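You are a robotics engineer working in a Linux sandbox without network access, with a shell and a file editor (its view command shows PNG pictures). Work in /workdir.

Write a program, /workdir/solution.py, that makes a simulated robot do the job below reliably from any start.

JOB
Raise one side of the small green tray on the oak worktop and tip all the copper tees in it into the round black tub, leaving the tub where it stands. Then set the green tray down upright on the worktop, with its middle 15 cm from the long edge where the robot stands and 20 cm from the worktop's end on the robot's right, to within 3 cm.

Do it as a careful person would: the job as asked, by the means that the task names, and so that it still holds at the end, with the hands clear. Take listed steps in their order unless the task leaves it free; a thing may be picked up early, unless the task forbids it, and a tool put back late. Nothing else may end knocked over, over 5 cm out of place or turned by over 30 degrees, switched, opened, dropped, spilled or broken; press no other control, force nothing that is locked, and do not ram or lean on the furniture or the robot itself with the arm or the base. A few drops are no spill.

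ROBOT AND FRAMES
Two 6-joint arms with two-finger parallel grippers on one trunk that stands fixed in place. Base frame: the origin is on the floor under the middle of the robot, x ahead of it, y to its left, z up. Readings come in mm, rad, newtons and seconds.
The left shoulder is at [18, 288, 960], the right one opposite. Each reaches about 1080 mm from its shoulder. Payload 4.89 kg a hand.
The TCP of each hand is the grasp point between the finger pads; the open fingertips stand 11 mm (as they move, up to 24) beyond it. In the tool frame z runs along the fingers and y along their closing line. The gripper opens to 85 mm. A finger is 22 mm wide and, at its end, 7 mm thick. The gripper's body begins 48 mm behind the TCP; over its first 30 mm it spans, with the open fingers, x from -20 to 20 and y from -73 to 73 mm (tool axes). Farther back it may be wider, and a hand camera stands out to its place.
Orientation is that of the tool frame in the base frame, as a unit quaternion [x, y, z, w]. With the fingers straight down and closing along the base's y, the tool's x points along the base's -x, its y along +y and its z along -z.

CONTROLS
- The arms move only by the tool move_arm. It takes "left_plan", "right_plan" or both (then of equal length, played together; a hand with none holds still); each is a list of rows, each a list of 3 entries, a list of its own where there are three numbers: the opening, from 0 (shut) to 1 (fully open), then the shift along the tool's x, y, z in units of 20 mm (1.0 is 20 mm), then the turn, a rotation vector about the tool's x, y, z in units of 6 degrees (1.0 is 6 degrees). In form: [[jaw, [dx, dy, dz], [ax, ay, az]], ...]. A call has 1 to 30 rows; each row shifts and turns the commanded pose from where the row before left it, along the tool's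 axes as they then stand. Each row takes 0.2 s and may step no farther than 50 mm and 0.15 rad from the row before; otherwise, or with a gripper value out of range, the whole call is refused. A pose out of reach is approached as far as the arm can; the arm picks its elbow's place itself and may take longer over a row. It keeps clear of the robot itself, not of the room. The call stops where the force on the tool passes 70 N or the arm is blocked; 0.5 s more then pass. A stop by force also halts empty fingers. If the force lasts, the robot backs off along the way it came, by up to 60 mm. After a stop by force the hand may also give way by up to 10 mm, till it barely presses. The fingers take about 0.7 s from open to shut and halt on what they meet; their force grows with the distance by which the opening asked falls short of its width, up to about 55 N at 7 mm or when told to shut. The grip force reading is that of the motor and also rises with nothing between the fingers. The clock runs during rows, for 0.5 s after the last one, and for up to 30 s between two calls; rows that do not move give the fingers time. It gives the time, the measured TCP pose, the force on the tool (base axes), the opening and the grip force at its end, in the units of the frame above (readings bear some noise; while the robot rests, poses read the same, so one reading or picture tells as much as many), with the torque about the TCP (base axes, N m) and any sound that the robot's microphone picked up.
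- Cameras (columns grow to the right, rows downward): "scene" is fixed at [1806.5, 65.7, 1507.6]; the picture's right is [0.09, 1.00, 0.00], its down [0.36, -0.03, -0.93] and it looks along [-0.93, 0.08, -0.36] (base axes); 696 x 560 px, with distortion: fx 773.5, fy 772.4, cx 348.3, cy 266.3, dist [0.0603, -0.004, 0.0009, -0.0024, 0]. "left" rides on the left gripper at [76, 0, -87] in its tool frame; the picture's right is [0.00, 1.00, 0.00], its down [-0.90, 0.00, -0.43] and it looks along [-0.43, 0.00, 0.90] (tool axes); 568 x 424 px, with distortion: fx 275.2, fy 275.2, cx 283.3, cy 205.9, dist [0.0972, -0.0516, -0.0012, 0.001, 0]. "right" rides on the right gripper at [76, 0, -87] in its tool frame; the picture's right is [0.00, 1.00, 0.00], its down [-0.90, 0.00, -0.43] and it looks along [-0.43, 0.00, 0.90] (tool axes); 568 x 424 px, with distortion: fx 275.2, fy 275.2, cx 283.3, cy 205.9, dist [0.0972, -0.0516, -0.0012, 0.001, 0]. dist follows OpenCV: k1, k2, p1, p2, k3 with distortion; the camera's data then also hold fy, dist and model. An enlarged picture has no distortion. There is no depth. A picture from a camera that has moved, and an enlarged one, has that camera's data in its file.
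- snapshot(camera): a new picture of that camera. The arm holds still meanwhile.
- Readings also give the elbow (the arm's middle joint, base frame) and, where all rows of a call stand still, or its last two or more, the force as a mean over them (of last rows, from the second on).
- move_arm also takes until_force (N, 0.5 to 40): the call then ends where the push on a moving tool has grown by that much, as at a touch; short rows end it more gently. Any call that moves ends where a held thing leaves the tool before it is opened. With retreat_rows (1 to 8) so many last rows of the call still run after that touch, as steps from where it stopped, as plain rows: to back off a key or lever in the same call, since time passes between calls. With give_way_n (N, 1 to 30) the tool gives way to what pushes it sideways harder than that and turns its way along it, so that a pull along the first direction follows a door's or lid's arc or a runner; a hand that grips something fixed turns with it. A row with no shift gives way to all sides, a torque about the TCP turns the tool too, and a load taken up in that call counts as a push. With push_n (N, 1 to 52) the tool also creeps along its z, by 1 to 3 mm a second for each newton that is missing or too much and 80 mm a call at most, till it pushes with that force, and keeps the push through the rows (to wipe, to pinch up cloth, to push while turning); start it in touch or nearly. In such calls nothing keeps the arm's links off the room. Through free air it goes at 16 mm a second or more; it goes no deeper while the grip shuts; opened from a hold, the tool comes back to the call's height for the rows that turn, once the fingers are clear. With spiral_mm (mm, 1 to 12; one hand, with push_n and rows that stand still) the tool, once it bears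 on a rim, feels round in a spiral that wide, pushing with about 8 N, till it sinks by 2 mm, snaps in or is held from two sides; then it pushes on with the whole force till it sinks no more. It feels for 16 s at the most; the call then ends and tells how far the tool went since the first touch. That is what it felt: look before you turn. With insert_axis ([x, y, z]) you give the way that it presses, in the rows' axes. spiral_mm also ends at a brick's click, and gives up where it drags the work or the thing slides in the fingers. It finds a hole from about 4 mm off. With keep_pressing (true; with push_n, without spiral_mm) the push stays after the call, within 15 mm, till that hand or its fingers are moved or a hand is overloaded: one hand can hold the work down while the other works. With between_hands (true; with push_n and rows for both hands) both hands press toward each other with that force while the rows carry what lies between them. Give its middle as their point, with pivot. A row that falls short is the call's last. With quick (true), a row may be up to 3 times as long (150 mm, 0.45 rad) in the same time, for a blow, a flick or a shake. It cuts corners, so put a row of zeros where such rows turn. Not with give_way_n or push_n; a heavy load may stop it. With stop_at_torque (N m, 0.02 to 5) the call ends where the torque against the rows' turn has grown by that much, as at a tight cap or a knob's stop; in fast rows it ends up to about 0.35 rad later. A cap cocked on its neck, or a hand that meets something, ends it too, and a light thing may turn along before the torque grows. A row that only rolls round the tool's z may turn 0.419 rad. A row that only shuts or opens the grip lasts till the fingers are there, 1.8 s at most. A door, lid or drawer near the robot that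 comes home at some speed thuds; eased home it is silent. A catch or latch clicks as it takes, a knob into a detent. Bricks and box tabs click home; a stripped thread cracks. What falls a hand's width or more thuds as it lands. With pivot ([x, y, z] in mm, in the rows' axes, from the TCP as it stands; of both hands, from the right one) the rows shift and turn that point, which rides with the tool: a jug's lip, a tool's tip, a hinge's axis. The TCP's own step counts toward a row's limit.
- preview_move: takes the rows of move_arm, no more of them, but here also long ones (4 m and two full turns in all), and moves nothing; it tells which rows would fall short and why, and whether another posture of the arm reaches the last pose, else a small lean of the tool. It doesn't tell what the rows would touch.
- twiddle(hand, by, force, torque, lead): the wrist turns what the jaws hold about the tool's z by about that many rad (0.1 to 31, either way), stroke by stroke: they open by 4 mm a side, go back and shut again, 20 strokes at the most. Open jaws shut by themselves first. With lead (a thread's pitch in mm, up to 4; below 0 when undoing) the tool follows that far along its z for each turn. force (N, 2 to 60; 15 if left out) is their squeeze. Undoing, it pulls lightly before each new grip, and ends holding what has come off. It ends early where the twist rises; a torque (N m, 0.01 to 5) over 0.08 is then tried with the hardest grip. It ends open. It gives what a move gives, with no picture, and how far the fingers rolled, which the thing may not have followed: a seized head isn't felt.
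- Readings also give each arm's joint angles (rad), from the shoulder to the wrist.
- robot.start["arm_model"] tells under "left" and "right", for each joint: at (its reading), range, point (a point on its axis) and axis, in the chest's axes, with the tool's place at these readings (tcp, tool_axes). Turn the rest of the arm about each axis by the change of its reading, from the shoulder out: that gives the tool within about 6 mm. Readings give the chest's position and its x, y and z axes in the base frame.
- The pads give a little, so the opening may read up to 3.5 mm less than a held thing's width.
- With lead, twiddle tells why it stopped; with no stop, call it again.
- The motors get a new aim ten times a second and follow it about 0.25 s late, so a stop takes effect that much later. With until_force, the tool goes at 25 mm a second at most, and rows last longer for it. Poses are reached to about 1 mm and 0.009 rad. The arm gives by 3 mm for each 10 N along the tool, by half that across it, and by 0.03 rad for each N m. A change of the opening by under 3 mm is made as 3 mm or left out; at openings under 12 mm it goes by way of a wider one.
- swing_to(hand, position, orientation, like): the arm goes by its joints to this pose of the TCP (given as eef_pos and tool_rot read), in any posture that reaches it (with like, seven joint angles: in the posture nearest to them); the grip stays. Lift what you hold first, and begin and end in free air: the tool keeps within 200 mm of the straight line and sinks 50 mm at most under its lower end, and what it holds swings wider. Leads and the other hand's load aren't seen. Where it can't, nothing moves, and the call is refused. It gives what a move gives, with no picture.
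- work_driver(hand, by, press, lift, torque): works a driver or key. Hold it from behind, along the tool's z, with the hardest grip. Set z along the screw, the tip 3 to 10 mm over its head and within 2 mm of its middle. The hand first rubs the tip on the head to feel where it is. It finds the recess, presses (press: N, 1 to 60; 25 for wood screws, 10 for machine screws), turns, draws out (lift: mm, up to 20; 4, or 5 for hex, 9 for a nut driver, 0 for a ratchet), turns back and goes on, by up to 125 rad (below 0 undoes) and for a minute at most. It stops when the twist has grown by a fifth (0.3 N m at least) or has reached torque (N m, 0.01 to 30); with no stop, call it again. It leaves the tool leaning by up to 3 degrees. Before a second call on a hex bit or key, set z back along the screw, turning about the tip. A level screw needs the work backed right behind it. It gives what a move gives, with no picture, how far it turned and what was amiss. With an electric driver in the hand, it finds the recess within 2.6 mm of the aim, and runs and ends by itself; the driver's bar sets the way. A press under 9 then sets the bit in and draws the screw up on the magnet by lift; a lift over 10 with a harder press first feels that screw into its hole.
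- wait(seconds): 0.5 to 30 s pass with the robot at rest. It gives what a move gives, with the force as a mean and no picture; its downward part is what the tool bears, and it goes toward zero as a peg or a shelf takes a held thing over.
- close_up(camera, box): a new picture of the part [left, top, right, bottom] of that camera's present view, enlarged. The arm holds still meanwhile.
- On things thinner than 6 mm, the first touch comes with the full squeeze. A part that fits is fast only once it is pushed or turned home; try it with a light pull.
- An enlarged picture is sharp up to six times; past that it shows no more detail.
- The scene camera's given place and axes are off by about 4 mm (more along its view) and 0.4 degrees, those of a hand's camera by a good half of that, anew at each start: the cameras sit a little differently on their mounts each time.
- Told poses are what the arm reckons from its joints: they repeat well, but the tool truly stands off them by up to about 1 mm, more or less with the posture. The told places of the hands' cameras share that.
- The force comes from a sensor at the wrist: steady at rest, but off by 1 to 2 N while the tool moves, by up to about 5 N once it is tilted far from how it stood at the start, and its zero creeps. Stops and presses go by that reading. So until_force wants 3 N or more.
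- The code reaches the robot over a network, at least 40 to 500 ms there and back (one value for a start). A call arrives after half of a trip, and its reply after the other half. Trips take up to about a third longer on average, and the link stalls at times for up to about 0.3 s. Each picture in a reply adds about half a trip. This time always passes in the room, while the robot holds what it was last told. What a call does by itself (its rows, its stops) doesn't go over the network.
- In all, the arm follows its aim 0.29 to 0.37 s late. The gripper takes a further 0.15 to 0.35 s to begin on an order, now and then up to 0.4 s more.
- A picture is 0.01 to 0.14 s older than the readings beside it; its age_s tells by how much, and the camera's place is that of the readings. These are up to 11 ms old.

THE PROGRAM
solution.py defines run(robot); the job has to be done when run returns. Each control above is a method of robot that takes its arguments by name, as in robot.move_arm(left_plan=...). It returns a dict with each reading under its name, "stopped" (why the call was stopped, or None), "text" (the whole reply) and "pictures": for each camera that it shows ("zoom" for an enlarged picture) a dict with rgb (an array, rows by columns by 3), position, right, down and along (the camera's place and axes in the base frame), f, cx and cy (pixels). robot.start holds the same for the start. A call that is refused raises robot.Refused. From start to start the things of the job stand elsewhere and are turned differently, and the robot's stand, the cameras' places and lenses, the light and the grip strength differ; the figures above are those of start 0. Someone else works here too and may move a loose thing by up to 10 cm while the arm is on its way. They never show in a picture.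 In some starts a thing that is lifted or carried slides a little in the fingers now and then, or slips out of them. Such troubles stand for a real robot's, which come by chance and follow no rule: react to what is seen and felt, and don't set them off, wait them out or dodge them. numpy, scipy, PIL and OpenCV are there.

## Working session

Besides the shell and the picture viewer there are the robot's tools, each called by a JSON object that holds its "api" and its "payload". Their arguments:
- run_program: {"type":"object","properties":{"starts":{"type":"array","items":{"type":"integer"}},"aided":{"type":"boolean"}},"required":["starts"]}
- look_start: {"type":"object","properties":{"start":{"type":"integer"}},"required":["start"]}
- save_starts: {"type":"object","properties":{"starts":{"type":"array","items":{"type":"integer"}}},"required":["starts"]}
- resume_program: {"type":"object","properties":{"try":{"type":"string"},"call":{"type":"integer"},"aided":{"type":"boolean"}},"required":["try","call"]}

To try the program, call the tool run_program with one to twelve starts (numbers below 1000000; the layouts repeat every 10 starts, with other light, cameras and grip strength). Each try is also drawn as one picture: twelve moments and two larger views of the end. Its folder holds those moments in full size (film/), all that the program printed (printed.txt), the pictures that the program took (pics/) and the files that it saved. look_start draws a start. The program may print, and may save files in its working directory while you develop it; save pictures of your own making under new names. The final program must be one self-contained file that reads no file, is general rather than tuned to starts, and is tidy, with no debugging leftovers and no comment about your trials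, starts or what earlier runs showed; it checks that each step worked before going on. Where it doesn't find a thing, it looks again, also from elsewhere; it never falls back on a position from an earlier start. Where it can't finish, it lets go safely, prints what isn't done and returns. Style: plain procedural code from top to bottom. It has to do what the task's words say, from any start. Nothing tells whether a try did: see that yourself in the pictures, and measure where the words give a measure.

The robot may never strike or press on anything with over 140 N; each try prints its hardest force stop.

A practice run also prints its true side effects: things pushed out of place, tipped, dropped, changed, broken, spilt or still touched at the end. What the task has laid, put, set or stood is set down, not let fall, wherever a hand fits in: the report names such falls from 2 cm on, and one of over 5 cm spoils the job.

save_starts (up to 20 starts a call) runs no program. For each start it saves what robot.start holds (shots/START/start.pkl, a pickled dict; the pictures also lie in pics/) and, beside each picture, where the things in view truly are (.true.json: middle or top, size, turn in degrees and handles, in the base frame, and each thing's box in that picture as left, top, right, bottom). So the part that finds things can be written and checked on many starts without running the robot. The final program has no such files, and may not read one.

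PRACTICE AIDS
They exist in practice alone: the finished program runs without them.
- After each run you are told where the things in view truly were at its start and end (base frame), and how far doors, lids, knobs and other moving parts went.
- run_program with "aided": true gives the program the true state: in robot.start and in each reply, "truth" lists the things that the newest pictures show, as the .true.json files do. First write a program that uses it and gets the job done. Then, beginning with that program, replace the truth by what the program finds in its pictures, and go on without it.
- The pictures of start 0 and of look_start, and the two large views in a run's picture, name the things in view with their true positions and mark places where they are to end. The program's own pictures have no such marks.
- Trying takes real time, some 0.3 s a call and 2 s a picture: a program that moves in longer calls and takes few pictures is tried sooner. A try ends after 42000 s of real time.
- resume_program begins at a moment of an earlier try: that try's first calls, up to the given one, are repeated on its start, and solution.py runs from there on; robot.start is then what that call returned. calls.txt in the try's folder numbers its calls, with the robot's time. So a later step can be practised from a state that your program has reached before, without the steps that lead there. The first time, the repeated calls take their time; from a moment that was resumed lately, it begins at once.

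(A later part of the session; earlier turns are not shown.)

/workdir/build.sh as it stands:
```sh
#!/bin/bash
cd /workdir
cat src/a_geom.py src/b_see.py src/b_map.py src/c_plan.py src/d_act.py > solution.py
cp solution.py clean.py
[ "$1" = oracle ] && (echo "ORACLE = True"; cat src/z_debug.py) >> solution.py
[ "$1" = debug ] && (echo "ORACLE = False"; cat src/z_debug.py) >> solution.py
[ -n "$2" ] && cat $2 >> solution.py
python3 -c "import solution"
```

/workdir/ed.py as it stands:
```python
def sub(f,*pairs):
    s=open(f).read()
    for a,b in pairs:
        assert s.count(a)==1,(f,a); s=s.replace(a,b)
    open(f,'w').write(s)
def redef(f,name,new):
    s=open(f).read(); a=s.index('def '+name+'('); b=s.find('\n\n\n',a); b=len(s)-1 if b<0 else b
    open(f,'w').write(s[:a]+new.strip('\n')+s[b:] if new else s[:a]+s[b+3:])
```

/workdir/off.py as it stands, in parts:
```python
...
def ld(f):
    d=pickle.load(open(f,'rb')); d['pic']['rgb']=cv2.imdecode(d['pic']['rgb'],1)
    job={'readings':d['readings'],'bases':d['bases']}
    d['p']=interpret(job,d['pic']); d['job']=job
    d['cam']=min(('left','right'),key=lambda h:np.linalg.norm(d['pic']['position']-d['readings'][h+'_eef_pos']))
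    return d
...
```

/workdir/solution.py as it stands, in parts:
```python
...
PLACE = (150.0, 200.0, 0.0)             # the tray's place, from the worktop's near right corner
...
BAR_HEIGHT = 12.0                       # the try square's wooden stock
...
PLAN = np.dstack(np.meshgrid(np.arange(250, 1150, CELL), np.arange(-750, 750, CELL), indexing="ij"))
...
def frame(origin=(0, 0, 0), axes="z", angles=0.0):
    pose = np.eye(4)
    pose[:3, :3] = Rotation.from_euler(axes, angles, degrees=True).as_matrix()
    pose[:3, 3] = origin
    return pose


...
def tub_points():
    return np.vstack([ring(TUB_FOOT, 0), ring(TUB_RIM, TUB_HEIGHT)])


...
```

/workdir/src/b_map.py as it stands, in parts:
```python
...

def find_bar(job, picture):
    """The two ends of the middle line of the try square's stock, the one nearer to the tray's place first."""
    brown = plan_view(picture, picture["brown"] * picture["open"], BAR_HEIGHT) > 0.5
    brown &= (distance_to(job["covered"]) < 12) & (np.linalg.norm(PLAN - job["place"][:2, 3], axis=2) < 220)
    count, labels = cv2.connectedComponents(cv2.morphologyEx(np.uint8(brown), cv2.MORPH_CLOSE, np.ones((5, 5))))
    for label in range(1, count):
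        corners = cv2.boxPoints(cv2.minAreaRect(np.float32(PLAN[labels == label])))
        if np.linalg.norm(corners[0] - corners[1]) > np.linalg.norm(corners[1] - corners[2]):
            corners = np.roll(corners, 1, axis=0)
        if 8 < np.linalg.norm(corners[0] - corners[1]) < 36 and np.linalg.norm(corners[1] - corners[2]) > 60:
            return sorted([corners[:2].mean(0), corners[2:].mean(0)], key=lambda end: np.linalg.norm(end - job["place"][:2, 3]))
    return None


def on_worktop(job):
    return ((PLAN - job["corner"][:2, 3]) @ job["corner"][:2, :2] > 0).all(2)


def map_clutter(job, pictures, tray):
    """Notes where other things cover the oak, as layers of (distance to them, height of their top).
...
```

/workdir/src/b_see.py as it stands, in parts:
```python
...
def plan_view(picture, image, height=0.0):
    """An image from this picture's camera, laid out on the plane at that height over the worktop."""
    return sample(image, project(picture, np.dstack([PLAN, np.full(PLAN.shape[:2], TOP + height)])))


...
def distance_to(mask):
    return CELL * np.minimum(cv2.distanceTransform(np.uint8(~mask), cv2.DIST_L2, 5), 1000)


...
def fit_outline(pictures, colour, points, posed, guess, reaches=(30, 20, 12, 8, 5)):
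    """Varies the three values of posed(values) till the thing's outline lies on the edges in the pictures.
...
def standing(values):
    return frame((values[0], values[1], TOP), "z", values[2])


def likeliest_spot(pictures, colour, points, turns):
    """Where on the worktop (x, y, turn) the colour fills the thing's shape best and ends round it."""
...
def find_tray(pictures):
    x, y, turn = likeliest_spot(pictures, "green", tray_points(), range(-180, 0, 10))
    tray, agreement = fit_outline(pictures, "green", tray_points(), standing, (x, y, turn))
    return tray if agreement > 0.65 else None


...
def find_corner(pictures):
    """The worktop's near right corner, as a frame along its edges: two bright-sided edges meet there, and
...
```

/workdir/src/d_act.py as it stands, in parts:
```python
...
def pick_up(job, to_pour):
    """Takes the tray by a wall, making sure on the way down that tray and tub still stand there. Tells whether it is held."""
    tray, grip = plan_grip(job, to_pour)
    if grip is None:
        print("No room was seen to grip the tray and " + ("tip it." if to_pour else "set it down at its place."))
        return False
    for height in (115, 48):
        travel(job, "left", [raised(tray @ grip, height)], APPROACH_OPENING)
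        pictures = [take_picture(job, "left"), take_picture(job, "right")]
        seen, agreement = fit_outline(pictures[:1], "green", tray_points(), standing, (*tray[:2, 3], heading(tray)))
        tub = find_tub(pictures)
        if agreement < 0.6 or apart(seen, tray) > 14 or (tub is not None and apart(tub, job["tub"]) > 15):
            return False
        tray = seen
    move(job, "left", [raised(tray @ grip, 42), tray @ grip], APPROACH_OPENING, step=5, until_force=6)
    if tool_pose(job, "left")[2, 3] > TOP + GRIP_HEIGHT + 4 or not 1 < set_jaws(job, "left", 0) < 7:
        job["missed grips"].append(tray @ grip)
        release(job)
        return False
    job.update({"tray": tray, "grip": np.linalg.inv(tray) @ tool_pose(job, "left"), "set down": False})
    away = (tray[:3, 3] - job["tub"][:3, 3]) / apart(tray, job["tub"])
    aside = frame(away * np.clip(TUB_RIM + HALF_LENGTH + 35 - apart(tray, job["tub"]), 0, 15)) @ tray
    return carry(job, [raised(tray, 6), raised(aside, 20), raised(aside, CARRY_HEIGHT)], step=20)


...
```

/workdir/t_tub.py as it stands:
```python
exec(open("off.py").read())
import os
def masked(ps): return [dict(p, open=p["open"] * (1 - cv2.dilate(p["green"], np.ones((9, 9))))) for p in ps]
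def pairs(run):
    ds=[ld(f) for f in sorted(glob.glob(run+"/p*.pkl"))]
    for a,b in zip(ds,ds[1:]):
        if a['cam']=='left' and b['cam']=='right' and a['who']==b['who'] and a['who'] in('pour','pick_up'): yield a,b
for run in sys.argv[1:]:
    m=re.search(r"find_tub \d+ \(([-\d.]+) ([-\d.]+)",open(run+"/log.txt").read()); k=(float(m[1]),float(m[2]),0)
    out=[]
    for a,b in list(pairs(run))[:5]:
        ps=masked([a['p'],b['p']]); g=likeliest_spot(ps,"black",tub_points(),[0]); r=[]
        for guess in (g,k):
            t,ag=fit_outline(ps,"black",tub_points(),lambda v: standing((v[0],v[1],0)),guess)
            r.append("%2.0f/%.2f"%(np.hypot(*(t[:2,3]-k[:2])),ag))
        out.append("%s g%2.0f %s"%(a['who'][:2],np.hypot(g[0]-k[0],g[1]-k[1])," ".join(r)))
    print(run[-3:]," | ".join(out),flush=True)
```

```bash
cd /workdir && python3 - <<'EOF'
from ed import *
redef("src/b_see.py","find_tub",'''
def find_tub(pictures, *last_seen):
    """Fits the tub's outline from the likeliest spot, and from where it was last seen, and takes the better fit."""
    pictures = [dict(picture, open=picture["open"] * (1 - cv2.dilate(picture["green"], np.ones((9, 9)))))
                for picture in pictures]
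    guesses = [likeliest_spot(pictures, "black", tub_points(), [0])] + [(*tub[:2, 3], 0) for tub in last_seen]
    fits = [fit_outline(pictures, "black", tub_points(), lambda v: standing((v[0], v[1], 0)), guess) for guess in guesses]
    tub, agreement = max(fits, key=lambda fit: fit[1])
    return tub if agreement > 0.35 else None
''')
redef("src/b_map.py","find_bar",'''
def find_bar(job, picture):
    """The two ends of the middle line of the try square's stock, the one nearer to the tray's place first."""
    def from_place(points):
        return np.linalg.norm(points - job["place"][:2, 3], axis=-1)

    brown = plan_view(picture, picture["brown"] * picture["open"], BAR_HEIGHT) > 0.5
    brown &= on_worktop(job) & (distance_to(job["covered"]) < 12) & (from_place(PLAN) < 220)
    count, labels = cv2.connectedComponents(cv2.morphologyEx(np.uint8(brown), cv2.MORPH_CLOSE, np.ones((5, 5))))
    bars = []
    for label in range(1, count):
        corners = cv2.boxPoints(cv2.minAreaRect(np.float32(PLAN[labels == label])))
        if np.linalg.norm(corners[0] - corners[1]) > np.linalg.norm(corners[1] - corners[2]):
            corners = np.roll(corners, 1, axis=0)
        if 8 < np.linalg.norm(corners[0] - corners[1]) < 36 and np.linalg.norm(corners[1] - corners[2]) > 60:
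            bars.append(sorted([corners[:2].mean(0), corners[2:].mean(0)], key=from_place))
    return min(bars, key=lambda bar: from_place(bar[0]), default=None)
''')
s=open("src/d_act.py").read()
assert s.count("        tub = find_tub(pictures)\n")==2
open("src/d_act.py","w").write(s.replace("        tub = find_tub(pictures)\n",'        tub = find_tub(pictures, job["tub"])\n'))
EOF
./build.sh && awk '{ if (length($0) > 130) print FNR": "$0 }' solution.py
cat > t_tub2.py <<'EOF'
exec(open("t_tub.py").read().split("for run in sys.argv")[0])
rng=np.random.default_rng(0); res=[]
for run in sys.argv[1:]:
    m=re.search(r"find_tub \d+ \(([-\d.]+) ([-\d.]+)",open(run+"/log.txt").read()); k=np.array([float(m[1]),float(m[2])])
    out=[]
    for a,b in list(pairs(run))[:5]:
        if a['who']!='pour': continue
        for d in (20,35,55,90):
            w=rng.uniform(0,6.28); t=find_tub([a['p'],b['p']],standing((*(k+d*np.array([np.cos(w),np.sin(w)])),0)))
            out.append("-" if t is None else "%.0f"%np.hypot(*(t[:2,3]-k)))
    print(run[-3:]," ".join(out),flush=True)
EOF
python3 t_tub2.py runs/017_start104 runs/015_start12[0-9]
python3 - <<'EOF'
exec(open("off.py").read())
for run in sorted(glob.glob("runs/01[145]_start*")+glob.glob("runs/017_start104")):
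    ds=[ld(run+"/p%02d.pkl"%n) for n in (1,2,3)]; ps=[d['p'] for d in ds[1:]]
    job=dict(ds[2]['job']); job['corner']=find_corner([ds[0]['p'],ps[1]]); job['tub']=find_tub(ps); tray=find_tray(ps)
    job.update(place=job['corner']@frame(PLACE),covered=False); map_clutter(job,ps,tray); b=find_bar(job,ps[1])
    print(run[-3:], None if b is None else np.round(np.array(b)-job['place'][:2,3]).astype(int).tolist(), end="; ",flush=True)
EOF
```

```text
282:     rough = minimize(lambda v: 0.5 * v @ v - np.dot(pixel_areas, green_area(pictures, slid(v))), np.zeros(3), method="Nelder-Mead",
104 1 - - -
120 1 1 1 1 9 9 9 9
121 3 3 3 3 7 7 7 7
122 2 2 2 2 2 2 2 2
123 2 2 2 2 4 4 4 4
124 2 2 2 2 14 15 15 14
125 2 2 2 2 6 6 6 6
126 1 1 1 1 4 4 4 4
127 2 2 2 2 6 6 6 6
128 4 4 4 4 0 0 1 0
129 1 1 1 1 5 5 6 5
100 [[130, -24], [130, -164]]; 101 [[44, -21], [44, -165]]; 102 [[86, -52], [86, -192]]; 103 [[88, -69], [88, -199]]; 104 [[54, -20], [54, -166]]; 105 [[89, 24], [89, -124]]; 106 [[128, -18], [128, -162]]; 107 [[91, -69], [91, -199]]; 108 [[49, -19], [49, -165]]; 109 [[89, -56], [89, -198]]; 110 [[123, -23], [123, -165]]; 111 [[47, -18], [47, -162]]; 112 [[86, -48], [86, -194]]; 113 [[88, -70], [88, -200]]; 114 [[53, -18], [53, -164]]; 115 [[87, 12], [87, -124]]; 116 [[125, -19], [125, -163]]; 117 [[89, -76], [89, -200]]; 118 [[48, -21], [48, -165]]; 119 [[89, -56], [89, -198]]; 120 [[127, -27], [127, -163]]; 121 [[42, -21], [42, -163]]; 122 [[87, -48], [87, -194]]; 123 [[91, -67], [91, -199]]; 124 [[52, -22], [52, -162]]; 125 [[89, 20], [89, -124]]; 126 [[123, -28], [119, -164]]; 127 [[89, -76], [89, -198]]; 128 [[50, -18], [50, -164]]; 129 [[88, -57], [88, -199]]; 104 [[51, -20], [51, -166]]; 
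```

```bash
cd /workdir && python3 - <<'EOF'
from ed import *
sub("src/b_see.py",('''np.zeros(3), method="Nelder-Mead",
                     options={"initial_simplex": np.vstack([np.full(3, -3), 9 * np.eye(3)]), "xatol": 0.5, "fatol": 20}).x
''','''np.zeros(3),
                     method="Nelder-Mead", options={"initial_simplex": simplex, "xatol": 0.5, "fatol": 20}).x
'''),('''    rough = minimize(''','''    simplex = np.vstack([np.full(3, -3), 9 * np.eye(3)])
    rough = minimize('''))
EOF
./build.sh && awk '{ if (length($0) > 130) print FNR": "$0 }' solution.py; grep -cE "debug|pickle|truth|open\(" solution.py; tail -3 solution.py; md5sum solution.py
```

```text
0
        withdraw(job, "right")
    print("Done: the tees are in the tub." if job["tipped"] else "Not done: the tees were not seen to have gone into the tub.")
    print("Done: the empty tray stands at its place." if job["placed"] else "Not done: the empty tray was not seen at its place.")
b90772d3dabd1d0bd2c6cdbccc80002c  solution.py
```

{"api": "run_program", "payload": {"starts": [130,131,132,133,134,135,136,137,138,139]}}

```text
start 130: the program ran to its end; ended at 69 s after 43 calls; force stops 0; side effects: none; picture: runs/018_start130/film.png
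truly, at the start (base frame, mm): tees tray middle [709.0, 250.0, 860.0], turned 90.0 degrees; mixing tub middle [696.0, -29.0, 878.0], turned 79.0 degrees; copper tee middle [668.0, 214.0, 852.0], turned 86.0 degrees; copper tee middle [706.0, 217.0, 852.0], turned 90.0 degrees; copper tee middle [670.0, 268.0, 852.0], turned 91.0 degrees; copper tee middle [709.0, 271.0, 852.0], turned 90.0 degrees; oak worktop top [830.0, 150.0, 840.0], turned 90.0 degrees
truly, at the end (base frame, mm): tees tray middle [678.0, -254.0, 860.0], turned -90.0 degrees; mixing tub middle [692.0, -23.0, 878.0], turned 78.0 degrees; copper tee middle [655.0, 14.0, 853.0], turned -161.0 degrees; copper tee middle [710.0, 34.0, 853.0], turned 164.0 degrees; copper tee middle [642.0, -32.0, 853.0], turned 148.0 degrees; copper tee middle [718.0, -26.0, 860.0], turned 75.0 degrees; oak worktop top [830.0, 150.0, 840.0], turned 90.0 degrees; try square middle [730.0, -340.0, 846.0], turned 90.0 degrees; hand extractor switch middle [914.0, 260.0, 914.0], turned to -0.0 degrees (shut 0.0, open 40.0)
truly, parts that move: hand extractor switch turns from 0 (shut) to 40 (open) degrees: -0 at the start, -0 to -0 on the way, -0 at the end; seam puller knob turns from 0 (shut) to 360 (open) degrees: 0 at the start, 0 to 0 on the way, 0 at the end; sealant gun trigger turns from 0 (shut) to 22 (open) degrees: -0 at the start, -0 to -0 on the way, -0 at the end
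Done: the tees are in the tub.
Done: the empty tray stands at its place.

start 131: the program ran to its end; ended at 98 s after 55 calls; force stops 0; side effects: none; picture: runs/018_start131/film.png
truly, at the start (base frame, mm): tees tray middle [576.0, 300.0, 860.0], turned 90.0 degrees; mixing tub middle [600.0, 65.0, 878.0], turned 89.0 degrees; copper tee middle [535.0, 264.0, 852.0], turned 86.0 degrees; copper tee middle [573.0, 267.0, 852.0], turned 90.0 degrees; copper tee middle [537.0, 318.0, 852.0], turned 91.0 degrees; copper tee middle [576.0, 321.0, 852.0], turned 90.0 degrees; oak worktop top [780.0, 200.0, 840.0], turned 90.0 degrees; try square middle [597.0, -290.0, 846.0], turned 90.0 degrees; fresh sealant cartridge middle [736.0, -4.0, 864.0], turned 90.0 degrees
truly, at the end (base frame, mm): tees tray middle [627.0, -200.0, 860.0], turned -100.0 degrees; mixing tub middle [588.0, 69.0, 878.0], turned 86.0 degrees; copper tee middle [554.0, 79.0, 853.0], turned -105.0 degrees; copper tee middle [570.0, 118.0, 853.0], turned -3.0 degrees; copper tee middle [579.0, 31.0, 853.0], turned 126.0 degrees; copper tee middle [595.0, 71.0, 853.0], turned 167.0 degrees; oak worktop top [780.0, 200.0, 840.0], turned 90.0 degrees; try square middle [628.0, -306.0, 846.0], turned 90.0 degrees; hand extractor switch middle [864.0, 310.0, 914.0], turned to -0.0 degrees (shut 0.0, open 40.0); fresh sealant cartridge middle [736.0, -4.0, 864.0], turned 90.0 degrees; loaded sealant cartridge middle [856.0, 46.0, 868.0], turned 90.0 degrees
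truly, parts that move: hand extractor switch turns from 0 (shut) to 40 (open) degrees: -0 at the start, -0 to -0 on the way, -0 at the end; sealant gun trigger turns from 0 (shut) to 22 (open) degrees: -0 at the start, -0 to -0 on the way, -0 at the end; seam puller knob turns from 0 (shut) to 360 (open) degrees: 0 at the start, 0 to 0 on the way, 0 at the end
Done: the tees are in the tub.
Done: the empty tray stands at its place.

start 132: the program ran to its end; ended at 74 s after 43 calls; force stops 0; side effects: none; picture: runs/018_start132/film.png
truly, at the start (base frame, mm): tees tray middle [620.0, 221.0, 860.0], turned 90.0 degrees; mixing tub middle [572.0, -16.0, 878.0], turned -128.0 degrees; copper tee middle [579.0, 185.0, 852.0], turned 86.0 degrees; copper tee middle [617.0, 189.0, 852.0], turned 90.0 degrees; copper tee middle [581.0, 239.0, 852.0], turned 91.0 degrees; copper tee middle [620.0, 242.0, 852.0], turned 90.0 degrees; oak worktop top [780.0, 150.0, 840.0], turned 90.0 degrees
truly, at the end (base frame, mm): tees tray middle [630.0, -248.0, 860.0], turned 90.0 degrees; mixing tub middle [570.0, -14.0, 878.0], turned -128.0 degrees; copper tee middle [549.0, 35.0, 860.0], turned -91.0 degrees; copper tee middle [577.0, 10.0, 860.0], turned -95.0 degrees; copper tee middle [525.0, -12.0, 861.0], turned -167.0 degrees; copper tee middle [529.0, -57.0, 853.0], turned -41.0 degrees; oak worktop top [780.0, 150.0, 840.0], turned 90.0 degrees; try square middle [641.0, -369.0, 846.0], turned 90.0 degrees; hand extractor switch middle [864.0, 260.0, 914.0], turned to -0.0 degrees (shut 0.0, open 40.0); fresh sealant cartridge middle [780.0, -83.0, 864.0], turned 90.0 degrees; hand extractor middle [928.0, 371.0, 871.0],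 turned 90.0 degrees
truly, parts that move: hand extractor switch turns from 0 (shut) to 40 (open) degrees: -0 at the start, -0 to -0 on the way, -0 at the end; sealant gun trigger turns from 0 (shut) to 22 (open) degrees: -0 at the start, -0 to -0 on the way, -0 at the end
Done: the tees are in the tub.
Done: the empty tray stands at its place.

start 133: the program ran to its end; ended at 89 s after 43 calls; force stops 0; side effects: none; picture: runs/018_start133/film.png
truly, at the start (base frame, mm): tees tray middle [670.0, 150.0, 860.0], turned 90.0 degrees; mixing tub middle [648.0, -71.0, 878.0], turned -70.0 degrees; copper tee middle [629.0, 114.0, 852.0], turned 86.0 degrees; copper tee middle [667.0, 117.0, 852.0], turned 90.0 degrees; copper tee middle [631.0, 168.0, 852.0], turned 91.0 degrees; copper tee middle [670.0, 171.0, 852.0], turned 90.0 degrees; oak worktop top [830.0, 100.0, 840.0], turned 90.0 degrees
truly, at the end (base frame, mm): tees tray middle [677.0, -302.0, 860.0], turned 95.0 degrees; mixing tub middle [643.0, -68.0, 878.0], turned -69.0 degrees; copper tee middle [629.0, -26.0, 860.0], turned -8.0 degrees; copper tee middle [591.0, -53.0, 870.0], turned 151.0 degrees; copper tee middle [619.0, -80.0, 853.0], turned -70.0 degrees; copper tee middle [593.0, -96.0, 861.0], turned -29.0 degrees; oak worktop top [830.0, 100.0, 840.0], turned 90.0 degrees; try square middle [691.0, -440.0, 846.0], turned 90.0 degrees; hand extractor switch middle [914.0, 210.0, 914.0], turned to -0.0 degrees (shut 0.0, open 40.0); fresh sealant cartridge middle [830.0, -154.0, 864.0], turned 90.0 degrees
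truly, parts that move: hand extractor switch turns from 0 (shut) to 40 (open) degrees: -0 at the start, -0 to -0 on the way, -0 at the end; sealant gun trigger turns from 0 (shut) to 22 (open) degrees: -0 at the start, -0 to -0 on the way, -0 at the end
Done: the tees are in the tub.
Done: the empty tray stands at its place.

start 134: the program ran to its end; ended at 90 s after 55 calls; force stops 0; side effects: none; picture: runs/018_start134/film.png
truly, at the start (base frame, mm): tees tray middle [584.0, 250.0, 860.0], turned 90.0 degrees; mixing tub middle [583.0, -23.0, 878.0], turned 7.0 degrees; copper tee middle [543.0, 214.0, 852.0], turned 86.0 degrees; copper tee middle [581.0, 217.0, 852.0], turned 90.0 degrees; copper tee middle [545.0, 268.0, 852.0], turned 91.0 degrees; copper tee middle [584.0, 271.0, 852.0], turned 90.0 degrees; oak worktop top [780.0, 150.0, 840.0], turned 90.0 degrees; try square middle [605.0, -340.0, 846.0], turned 90.0 degrees
truly, at the end (base frame, mm): tees tray middle [630.0, -252.0, 860.0], turned -95.0 degrees; mixing tub middle [573.0, -17.0, 878.0], turned 4.0 degrees; copper tee middle [532.0, -20.0, 853.0], turned -136.0 degrees; copper tee middle [540.0, 34.0, 861.0], turned 49.0 degrees; copper tee middle [575.0, -39.0, 861.0], turned 75.0 degrees; copper tee middle [582.0, 9.0, 853.0], turned 147.0 degrees; oak worktop top [780.0, 150.0, 840.0], turned 90.0 degrees; try square middle [641.0, -352.0, 846.0], turned 90.0 degrees; hand extractor switch middle [864.0, 260.0, 914.0], turned to -0.0 degrees (shut 0.0, open 40.0); fresh sealant cartridge middle [744.0, -54.0, 864.0], turned 90.0 degrees; hand extractor middle [928.0, 371.0, 871.0], turned 90.0 degrees; loaded sealant cartridge middle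 [864.0, -4.0, 868.0], turned 90.0 degrees
truly, parts that move: hand extractor switch turns from 0 (shut) to 40 (open) degrees: -0 at the start, -0 to -0 on the way, -0 at the end; sealant gun trigger turns from 0 (shut) to 22 (open) degrees: -0 at the start, -0 to -0 on the way, -0 at the end; seam puller knob turns from 0 (shut) to 360 (open) degrees: 0 at the start, 0 to 0 on the way, 0 at the end
Done: the tees are in the tub.
Done: the empty tray stands at its place.

start 135: the program ran to its end; ended at 68 s after 43 calls; force stops 0; side effects: none; picture: runs/018_start135/film.png
truly, at the start (base frame, mm): tees tray middle [670.0, 240.0, 860.0], turned 90.0 degrees; mixing tub middle [616.0, -14.0, 878.0], turned 76.0 degrees; copper tee middle [629.0, 204.0, 852.0], turned 86.0 degrees; copper tee middle [667.0, 207.0, 852.0], turned 90.0 degrees; copper tee middle [631.0, 258.0, 852.0], turned 91.0 degrees; copper tee middle [670.0, 261.0, 852.0], turned 90.0 degrees; oak worktop top [830.0, 100.0, 840.0], turned 90.0 degrees
truly, at the end (base frame, mm): tees tray middle [676.0, -299.0, 860.0], turned -90.0 degrees; mixing tub middle [613.0, -12.0, 878.0], turned 76.0 degrees; copper tee middle [567.0, 25.0, 860.0], turned -117.0 degrees; copper tee middle [614.0, 30.0, 853.0], turned -104.0 degrees; copper tee middle [564.0, -39.0, 853.0], turned -74.0 degrees; copper tee middle [577.0, -13.0, 863.0], turned 16.0 degrees; oak worktop top [830.0, 100.0, 840.0], turned 90.0 degrees; try square middle [691.0, -350.0, 846.0], turned 90.0 degrees; hand extractor switch middle [914.0, 210.0, 914.0], turned to -0.0 degrees (shut 0.0, open 40.0)
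truly, parts that move: hand extractor switch turns from 0 (shut) to 40 (open) degrees: -0 at the start, -0 to -0 on the way, -0 at the end; seam puller knob turns from 0 (shut) to 360 (open) degrees: 0 at the start, 0 to 0 on the way, 0 at the end; sealant gun trigger turns from 0 (shut) to 22 (open) degrees: -0 at the start, -0 to -0 on the way, -0 at the end
Done: the tees are in the tub.
Done: the empty tray stands at its place.

start 136: the program ran to its end; ended at 75 s after 43 calls; force stops 0; side effects: none; picture: runs/018_start136/film.png
truly, at the start (base frame, mm): tees tray middle [656.0, 250.0, 860.0], turned 90.0 degrees; mixing tub middle [593.0, 12.0, 878.0], turned -82.0 degrees; copper tee middle [615.0, 214.0, 852.0], turned 86.0 degrees; copper tee middle [653.0, 217.0, 852.0], turned 90.0 degrees; copper tee middle [617.0, 268.0, 852.0], turned 91.0 degrees; copper tee middle [656.0, 271.0, 852.0], turned 90.0 degrees; oak worktop top [780.0, 150.0, 840.0], turned 90.0 degrees
truly, at the end (base frame, mm): tees tray middle [629.0, -252.0, 860.0], turned -100.0 degrees; mixing tub middle [588.0, 15.0, 878.0], turned -84.0 degrees; copper tee middle [630.0, 22.0, 853.0], turned 45.0 degrees; copper tee middle [566.0, 65.0, 853.0], turned -156.0 degrees; copper tee middle [578.0, 8.0, 853.0], turned -4.0 degrees; copper tee middle [522.0, 24.0, 860.0], turned -98.0 degrees; oak worktop top [780.0, 150.0, 840.0], turned 90.0 degrees; try square middle [677.0, -340.0, 846.0], turned 90.0 degrees; hand extractor switch middle [864.0, 260.0, 914.0], turned to -0.0 degrees (shut 0.0, open 40.0); hand extractor middle [928.0, 371.0, 871.0], turned 90.0 degrees
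truly, parts that move: hand extractor switch turns from 0 (shut) to 40 (open) degrees: -0 at the start, -0 to -0 on the way, -0 at the end; seam puller knob turns from 0 (shut) to 360 (open) degrees: 0 at the start, 0 to 0 on the way, 0 at the end; sealant gun trigger turns from 0 (shut) to 22 (open) degrees: -0 at the start, -0 to -0 on the way, -0 at the end
Done: the tees are in the tub.
Done: the empty tray stands at its place.

start 137: the program ran to its end; ended at 72 s after 43 calls; force stops 0; side effects: none; picture: runs/018_start137/film.png
truly, at the start (base frame, mm): tees tray middle [620.0, 198.0, 860.0], turned 90.0 degrees; mixing tub middle [598.0, -32.0, 878.0], turned -82.0 degrees; copper tee middle [579.0, 162.0, 852.0], turned 86.0 degrees; copper tee middle [617.0, 165.0, 852.0], turned 90.0 degrees; copper tee middle [581.0, 216.0, 852.0], turned 91.0 degrees; copper tee middle [620.0, 219.0, 852.0], turned 90.0 degrees; oak worktop top [780.0, 150.0, 840.0], turned 90.0 degrees
truly, at the end (base frame, mm): tees tray middle [626.0, -251.0, 860.0], turned 90.0 degrees; mixing tub middle [590.0, -25.0, 878.0], turned -81.0 degrees; copper tee middle [624.0, 14.0, 853.0], turned -30.0 degrees; copper tee middle [596.0, -29.0, 860.0], turned 25.0 degrees; copper tee middle [573.0, 12.0, 861.0], turned -134.0 degrees; copper tee middle [538.0, -15.0, 860.0], turned 148.0 degrees; oak worktop top [780.0, 150.0, 840.0], turned 90.0 degrees; try square middle [641.0, -392.0, 846.0], turned 90.0 degrees; hand extractor switch middle [864.0, 260.0, 914.0], turned to -0.0 degrees (shut 0.0, open 40.0); fresh sealant cartridge middle [780.0, -106.0, 864.0], turned 90.0 degrees; hand extractor middle [928.0, 371.0, 871.0], turned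 90.0 degrees
truly, parts that move: hand extractor switch turns from 0 (shut) to 40 (open) degrees: -0 at the start, -0 to -0 on the way, -0 at the end; sealant gun trigger turns from 0 (shut) to 22 (open) degrees: -0 at the start, -0 to -0 on the way, -0 at the end
Done: the tees are in the tub.
Done: the empty tray stands at its place.

start 138: the program ran to its end; ended at 100 s after 55 calls; force stops 0; side effects: none; picture: runs/018_start138/film.png
truly, at the start (base frame, mm): tees tray middle [580.0, 300.0, 860.0], turned 90.0 degrees; mixing tub middle [581.0, 6.0, 878.0], turned -81.0 degrees; copper tee middle [539.0, 264.0, 852.0], turned 86.0 degrees; copper tee middle [577.0, 267.0, 852.0], turned 90.0 degrees; copper tee middle [541.0, 318.0, 852.0], turned 91.0 degrees; copper tee middle [580.0, 321.0, 852.0], turned 90.0 degrees; oak worktop top [780.0, 200.0, 840.0], turned 90.0 degrees
truly, at the end (base frame, mm): tees tray middle [624.0, -209.0, 860.0], turned 90.0 degrees; mixing tub middle [578.0, 9.0, 878.0], turned -80.0 degrees; copper tee middle [587.0, 63.0, 853.0], turned -82.0 degrees; copper tee middle [547.0, 8.0, 860.0], turned -7.0 degrees; copper tee middle [539.0, 40.0, 853.0], turned -133.0 degrees; copper tee middle [524.0, -29.0, 860.0], turned -55.0 degrees; oak worktop top [780.0, 200.0, 840.0], turned 90.0 degrees; try square middle [632.0, -304.0, 846.0], turned 90.0 degrees; hand extractor switch middle [864.0, 310.0, 914.0], turned to -0.0 degrees (shut 0.0, open 40.0); fresh sealant cartridge middle [740.0, -4.0, 864.0], turned 90.0 degrees; loaded sealant cartridge middle [860.0, 46.0, 868.0], turned 90.0 degrees
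truly, parts that move: hand extractor switch turns from 0 (shut) to 40 (open) degrees: -0 at the start, -0 to -0 on the way, -0 at the end; sealant gun trigger turns from 0 (shut) to 22 (open) degrees: -0 at the start, -0 to -0 on the way, -0 at the end; seam puller knob turns from 0 (shut) to 360 (open) degrees: 0 at the start, 0 to 0 on the way, 0 at the end
Done: the tees are in the tub.
Done: the empty tray stands at its place.

start 139: the program ran to its end; ended at 79 s after 43 calls; force stops 0; side effects: none; picture: runs/018_start139/film.png
truly, at the start (base frame, mm): tees tray middle [620.0, 216.0, 860.0], turned 90.0 degrees; mixing tub middle [589.0, -8.0, 878.0], turned 147.0 degrees; copper tee middle [579.0, 180.0, 852.0], turned 86.0 degrees; copper tee middle [617.0, 183.0, 852.0], turned 90.0 degrees; copper tee middle [581.0, 234.0, 852.0], turned 91.0 degrees; copper tee middle [620.0, 237.0, 852.0], turned 90.0 degrees; oak worktop top [780.0, 150.0, 840.0], turned 90.0 degrees
truly, at the end (base frame, mm): tees tray middle [634.0, -250.0, 860.0], turned -90.0 degrees; mixing tub middle [582.0, -4.0, 878.0], turned 146.0 degrees; copper tee middle [524.0, -12.0, 853.0], turned -82.0 degrees; copper tee middle [555.0, 22.0, 860.0], turned -142.0 degrees; copper tee middle [561.0, -57.0, 861.0], turned -61.0 degrees; copper tee middle [518.0, -4.0, 872.0], turned -112.0 degrees; oak worktop top [780.0, 150.0, 840.0], turned 90.0 degrees; try square middle [641.0, -374.0, 846.0], turned 90.0 degrees; hand extractor switch middle [864.0, 260.0, 914.0], turned to -0.0 degrees (shut 0.0, open 40.0); fresh sealant cartridge middle [780.0, -88.0, 864.0], turned 90.0 degrees; hand extractor middle [928.0, 371.0, 871.0], turned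 90.0 degrees
truly, parts that move: hand extractor switch turns from 0 (shut) to 40 (open) degrees: -0 at the start, -0 to -0 on the way, -0 at the end; sealant gun trigger turns from 0 (shut) to 22 (open) degrees: -0 at the start, -0 to -0 on the way, -0 at the end
Done: the tees are in the tub.
Done: the empty tray stands at its place.
```

View /workdir/runs/018_start138/film.png

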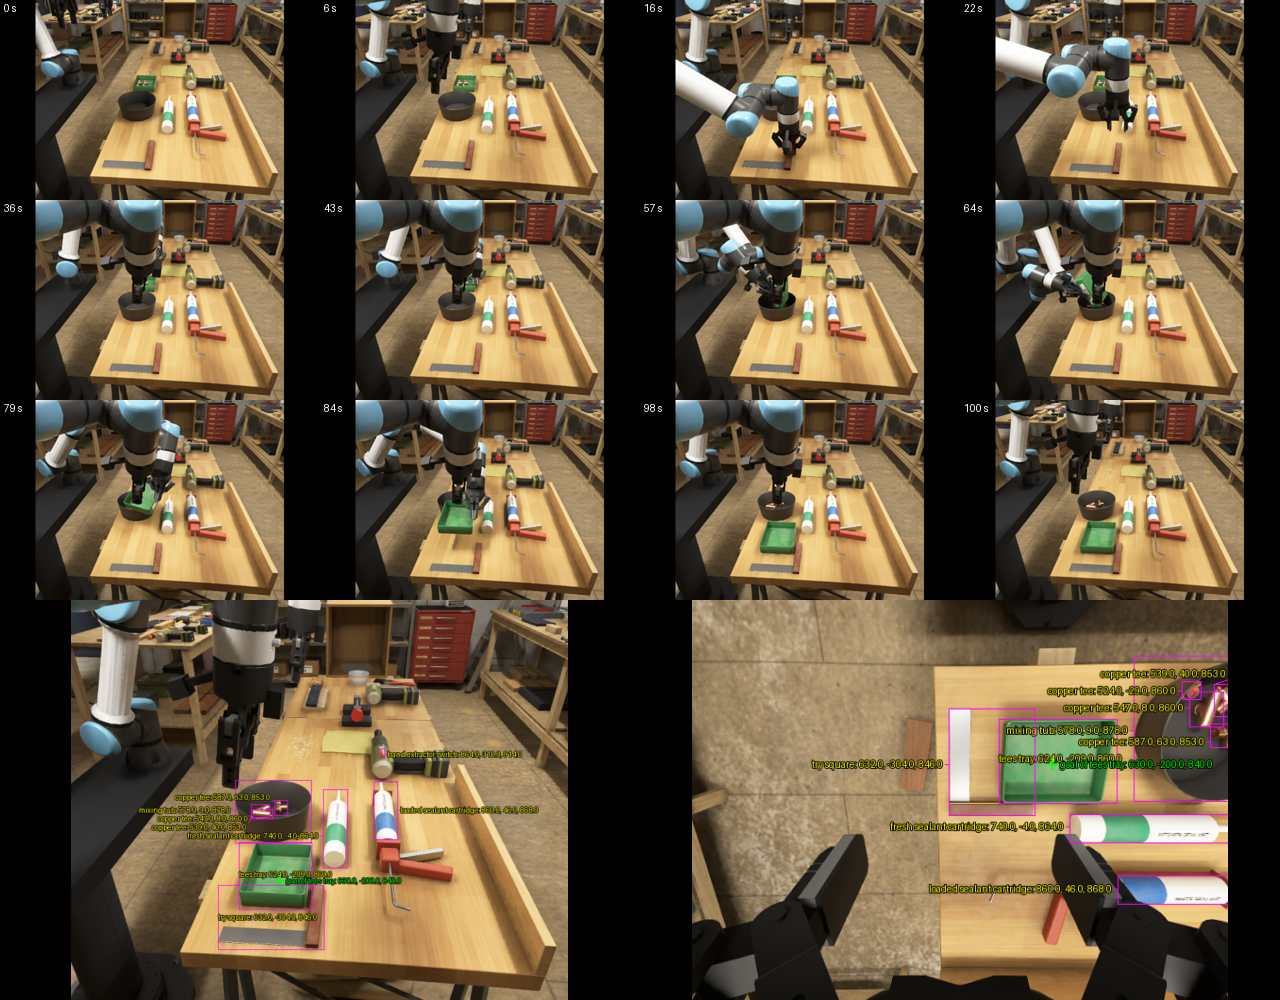

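```bash
cd /workdir && md5sum solution.py runs/018_start13[09]/solution.py
```

```text
b90772d3dabd1d0bd2c6cdbccc80002c  solution.py
b90772d3dabd1d0bd2c6cdbccc80002c  runs/018_start130/solution.py
b90772d3dabd1d0bd2c6cdbccc80002c  runs/018_start139/solution.py
```

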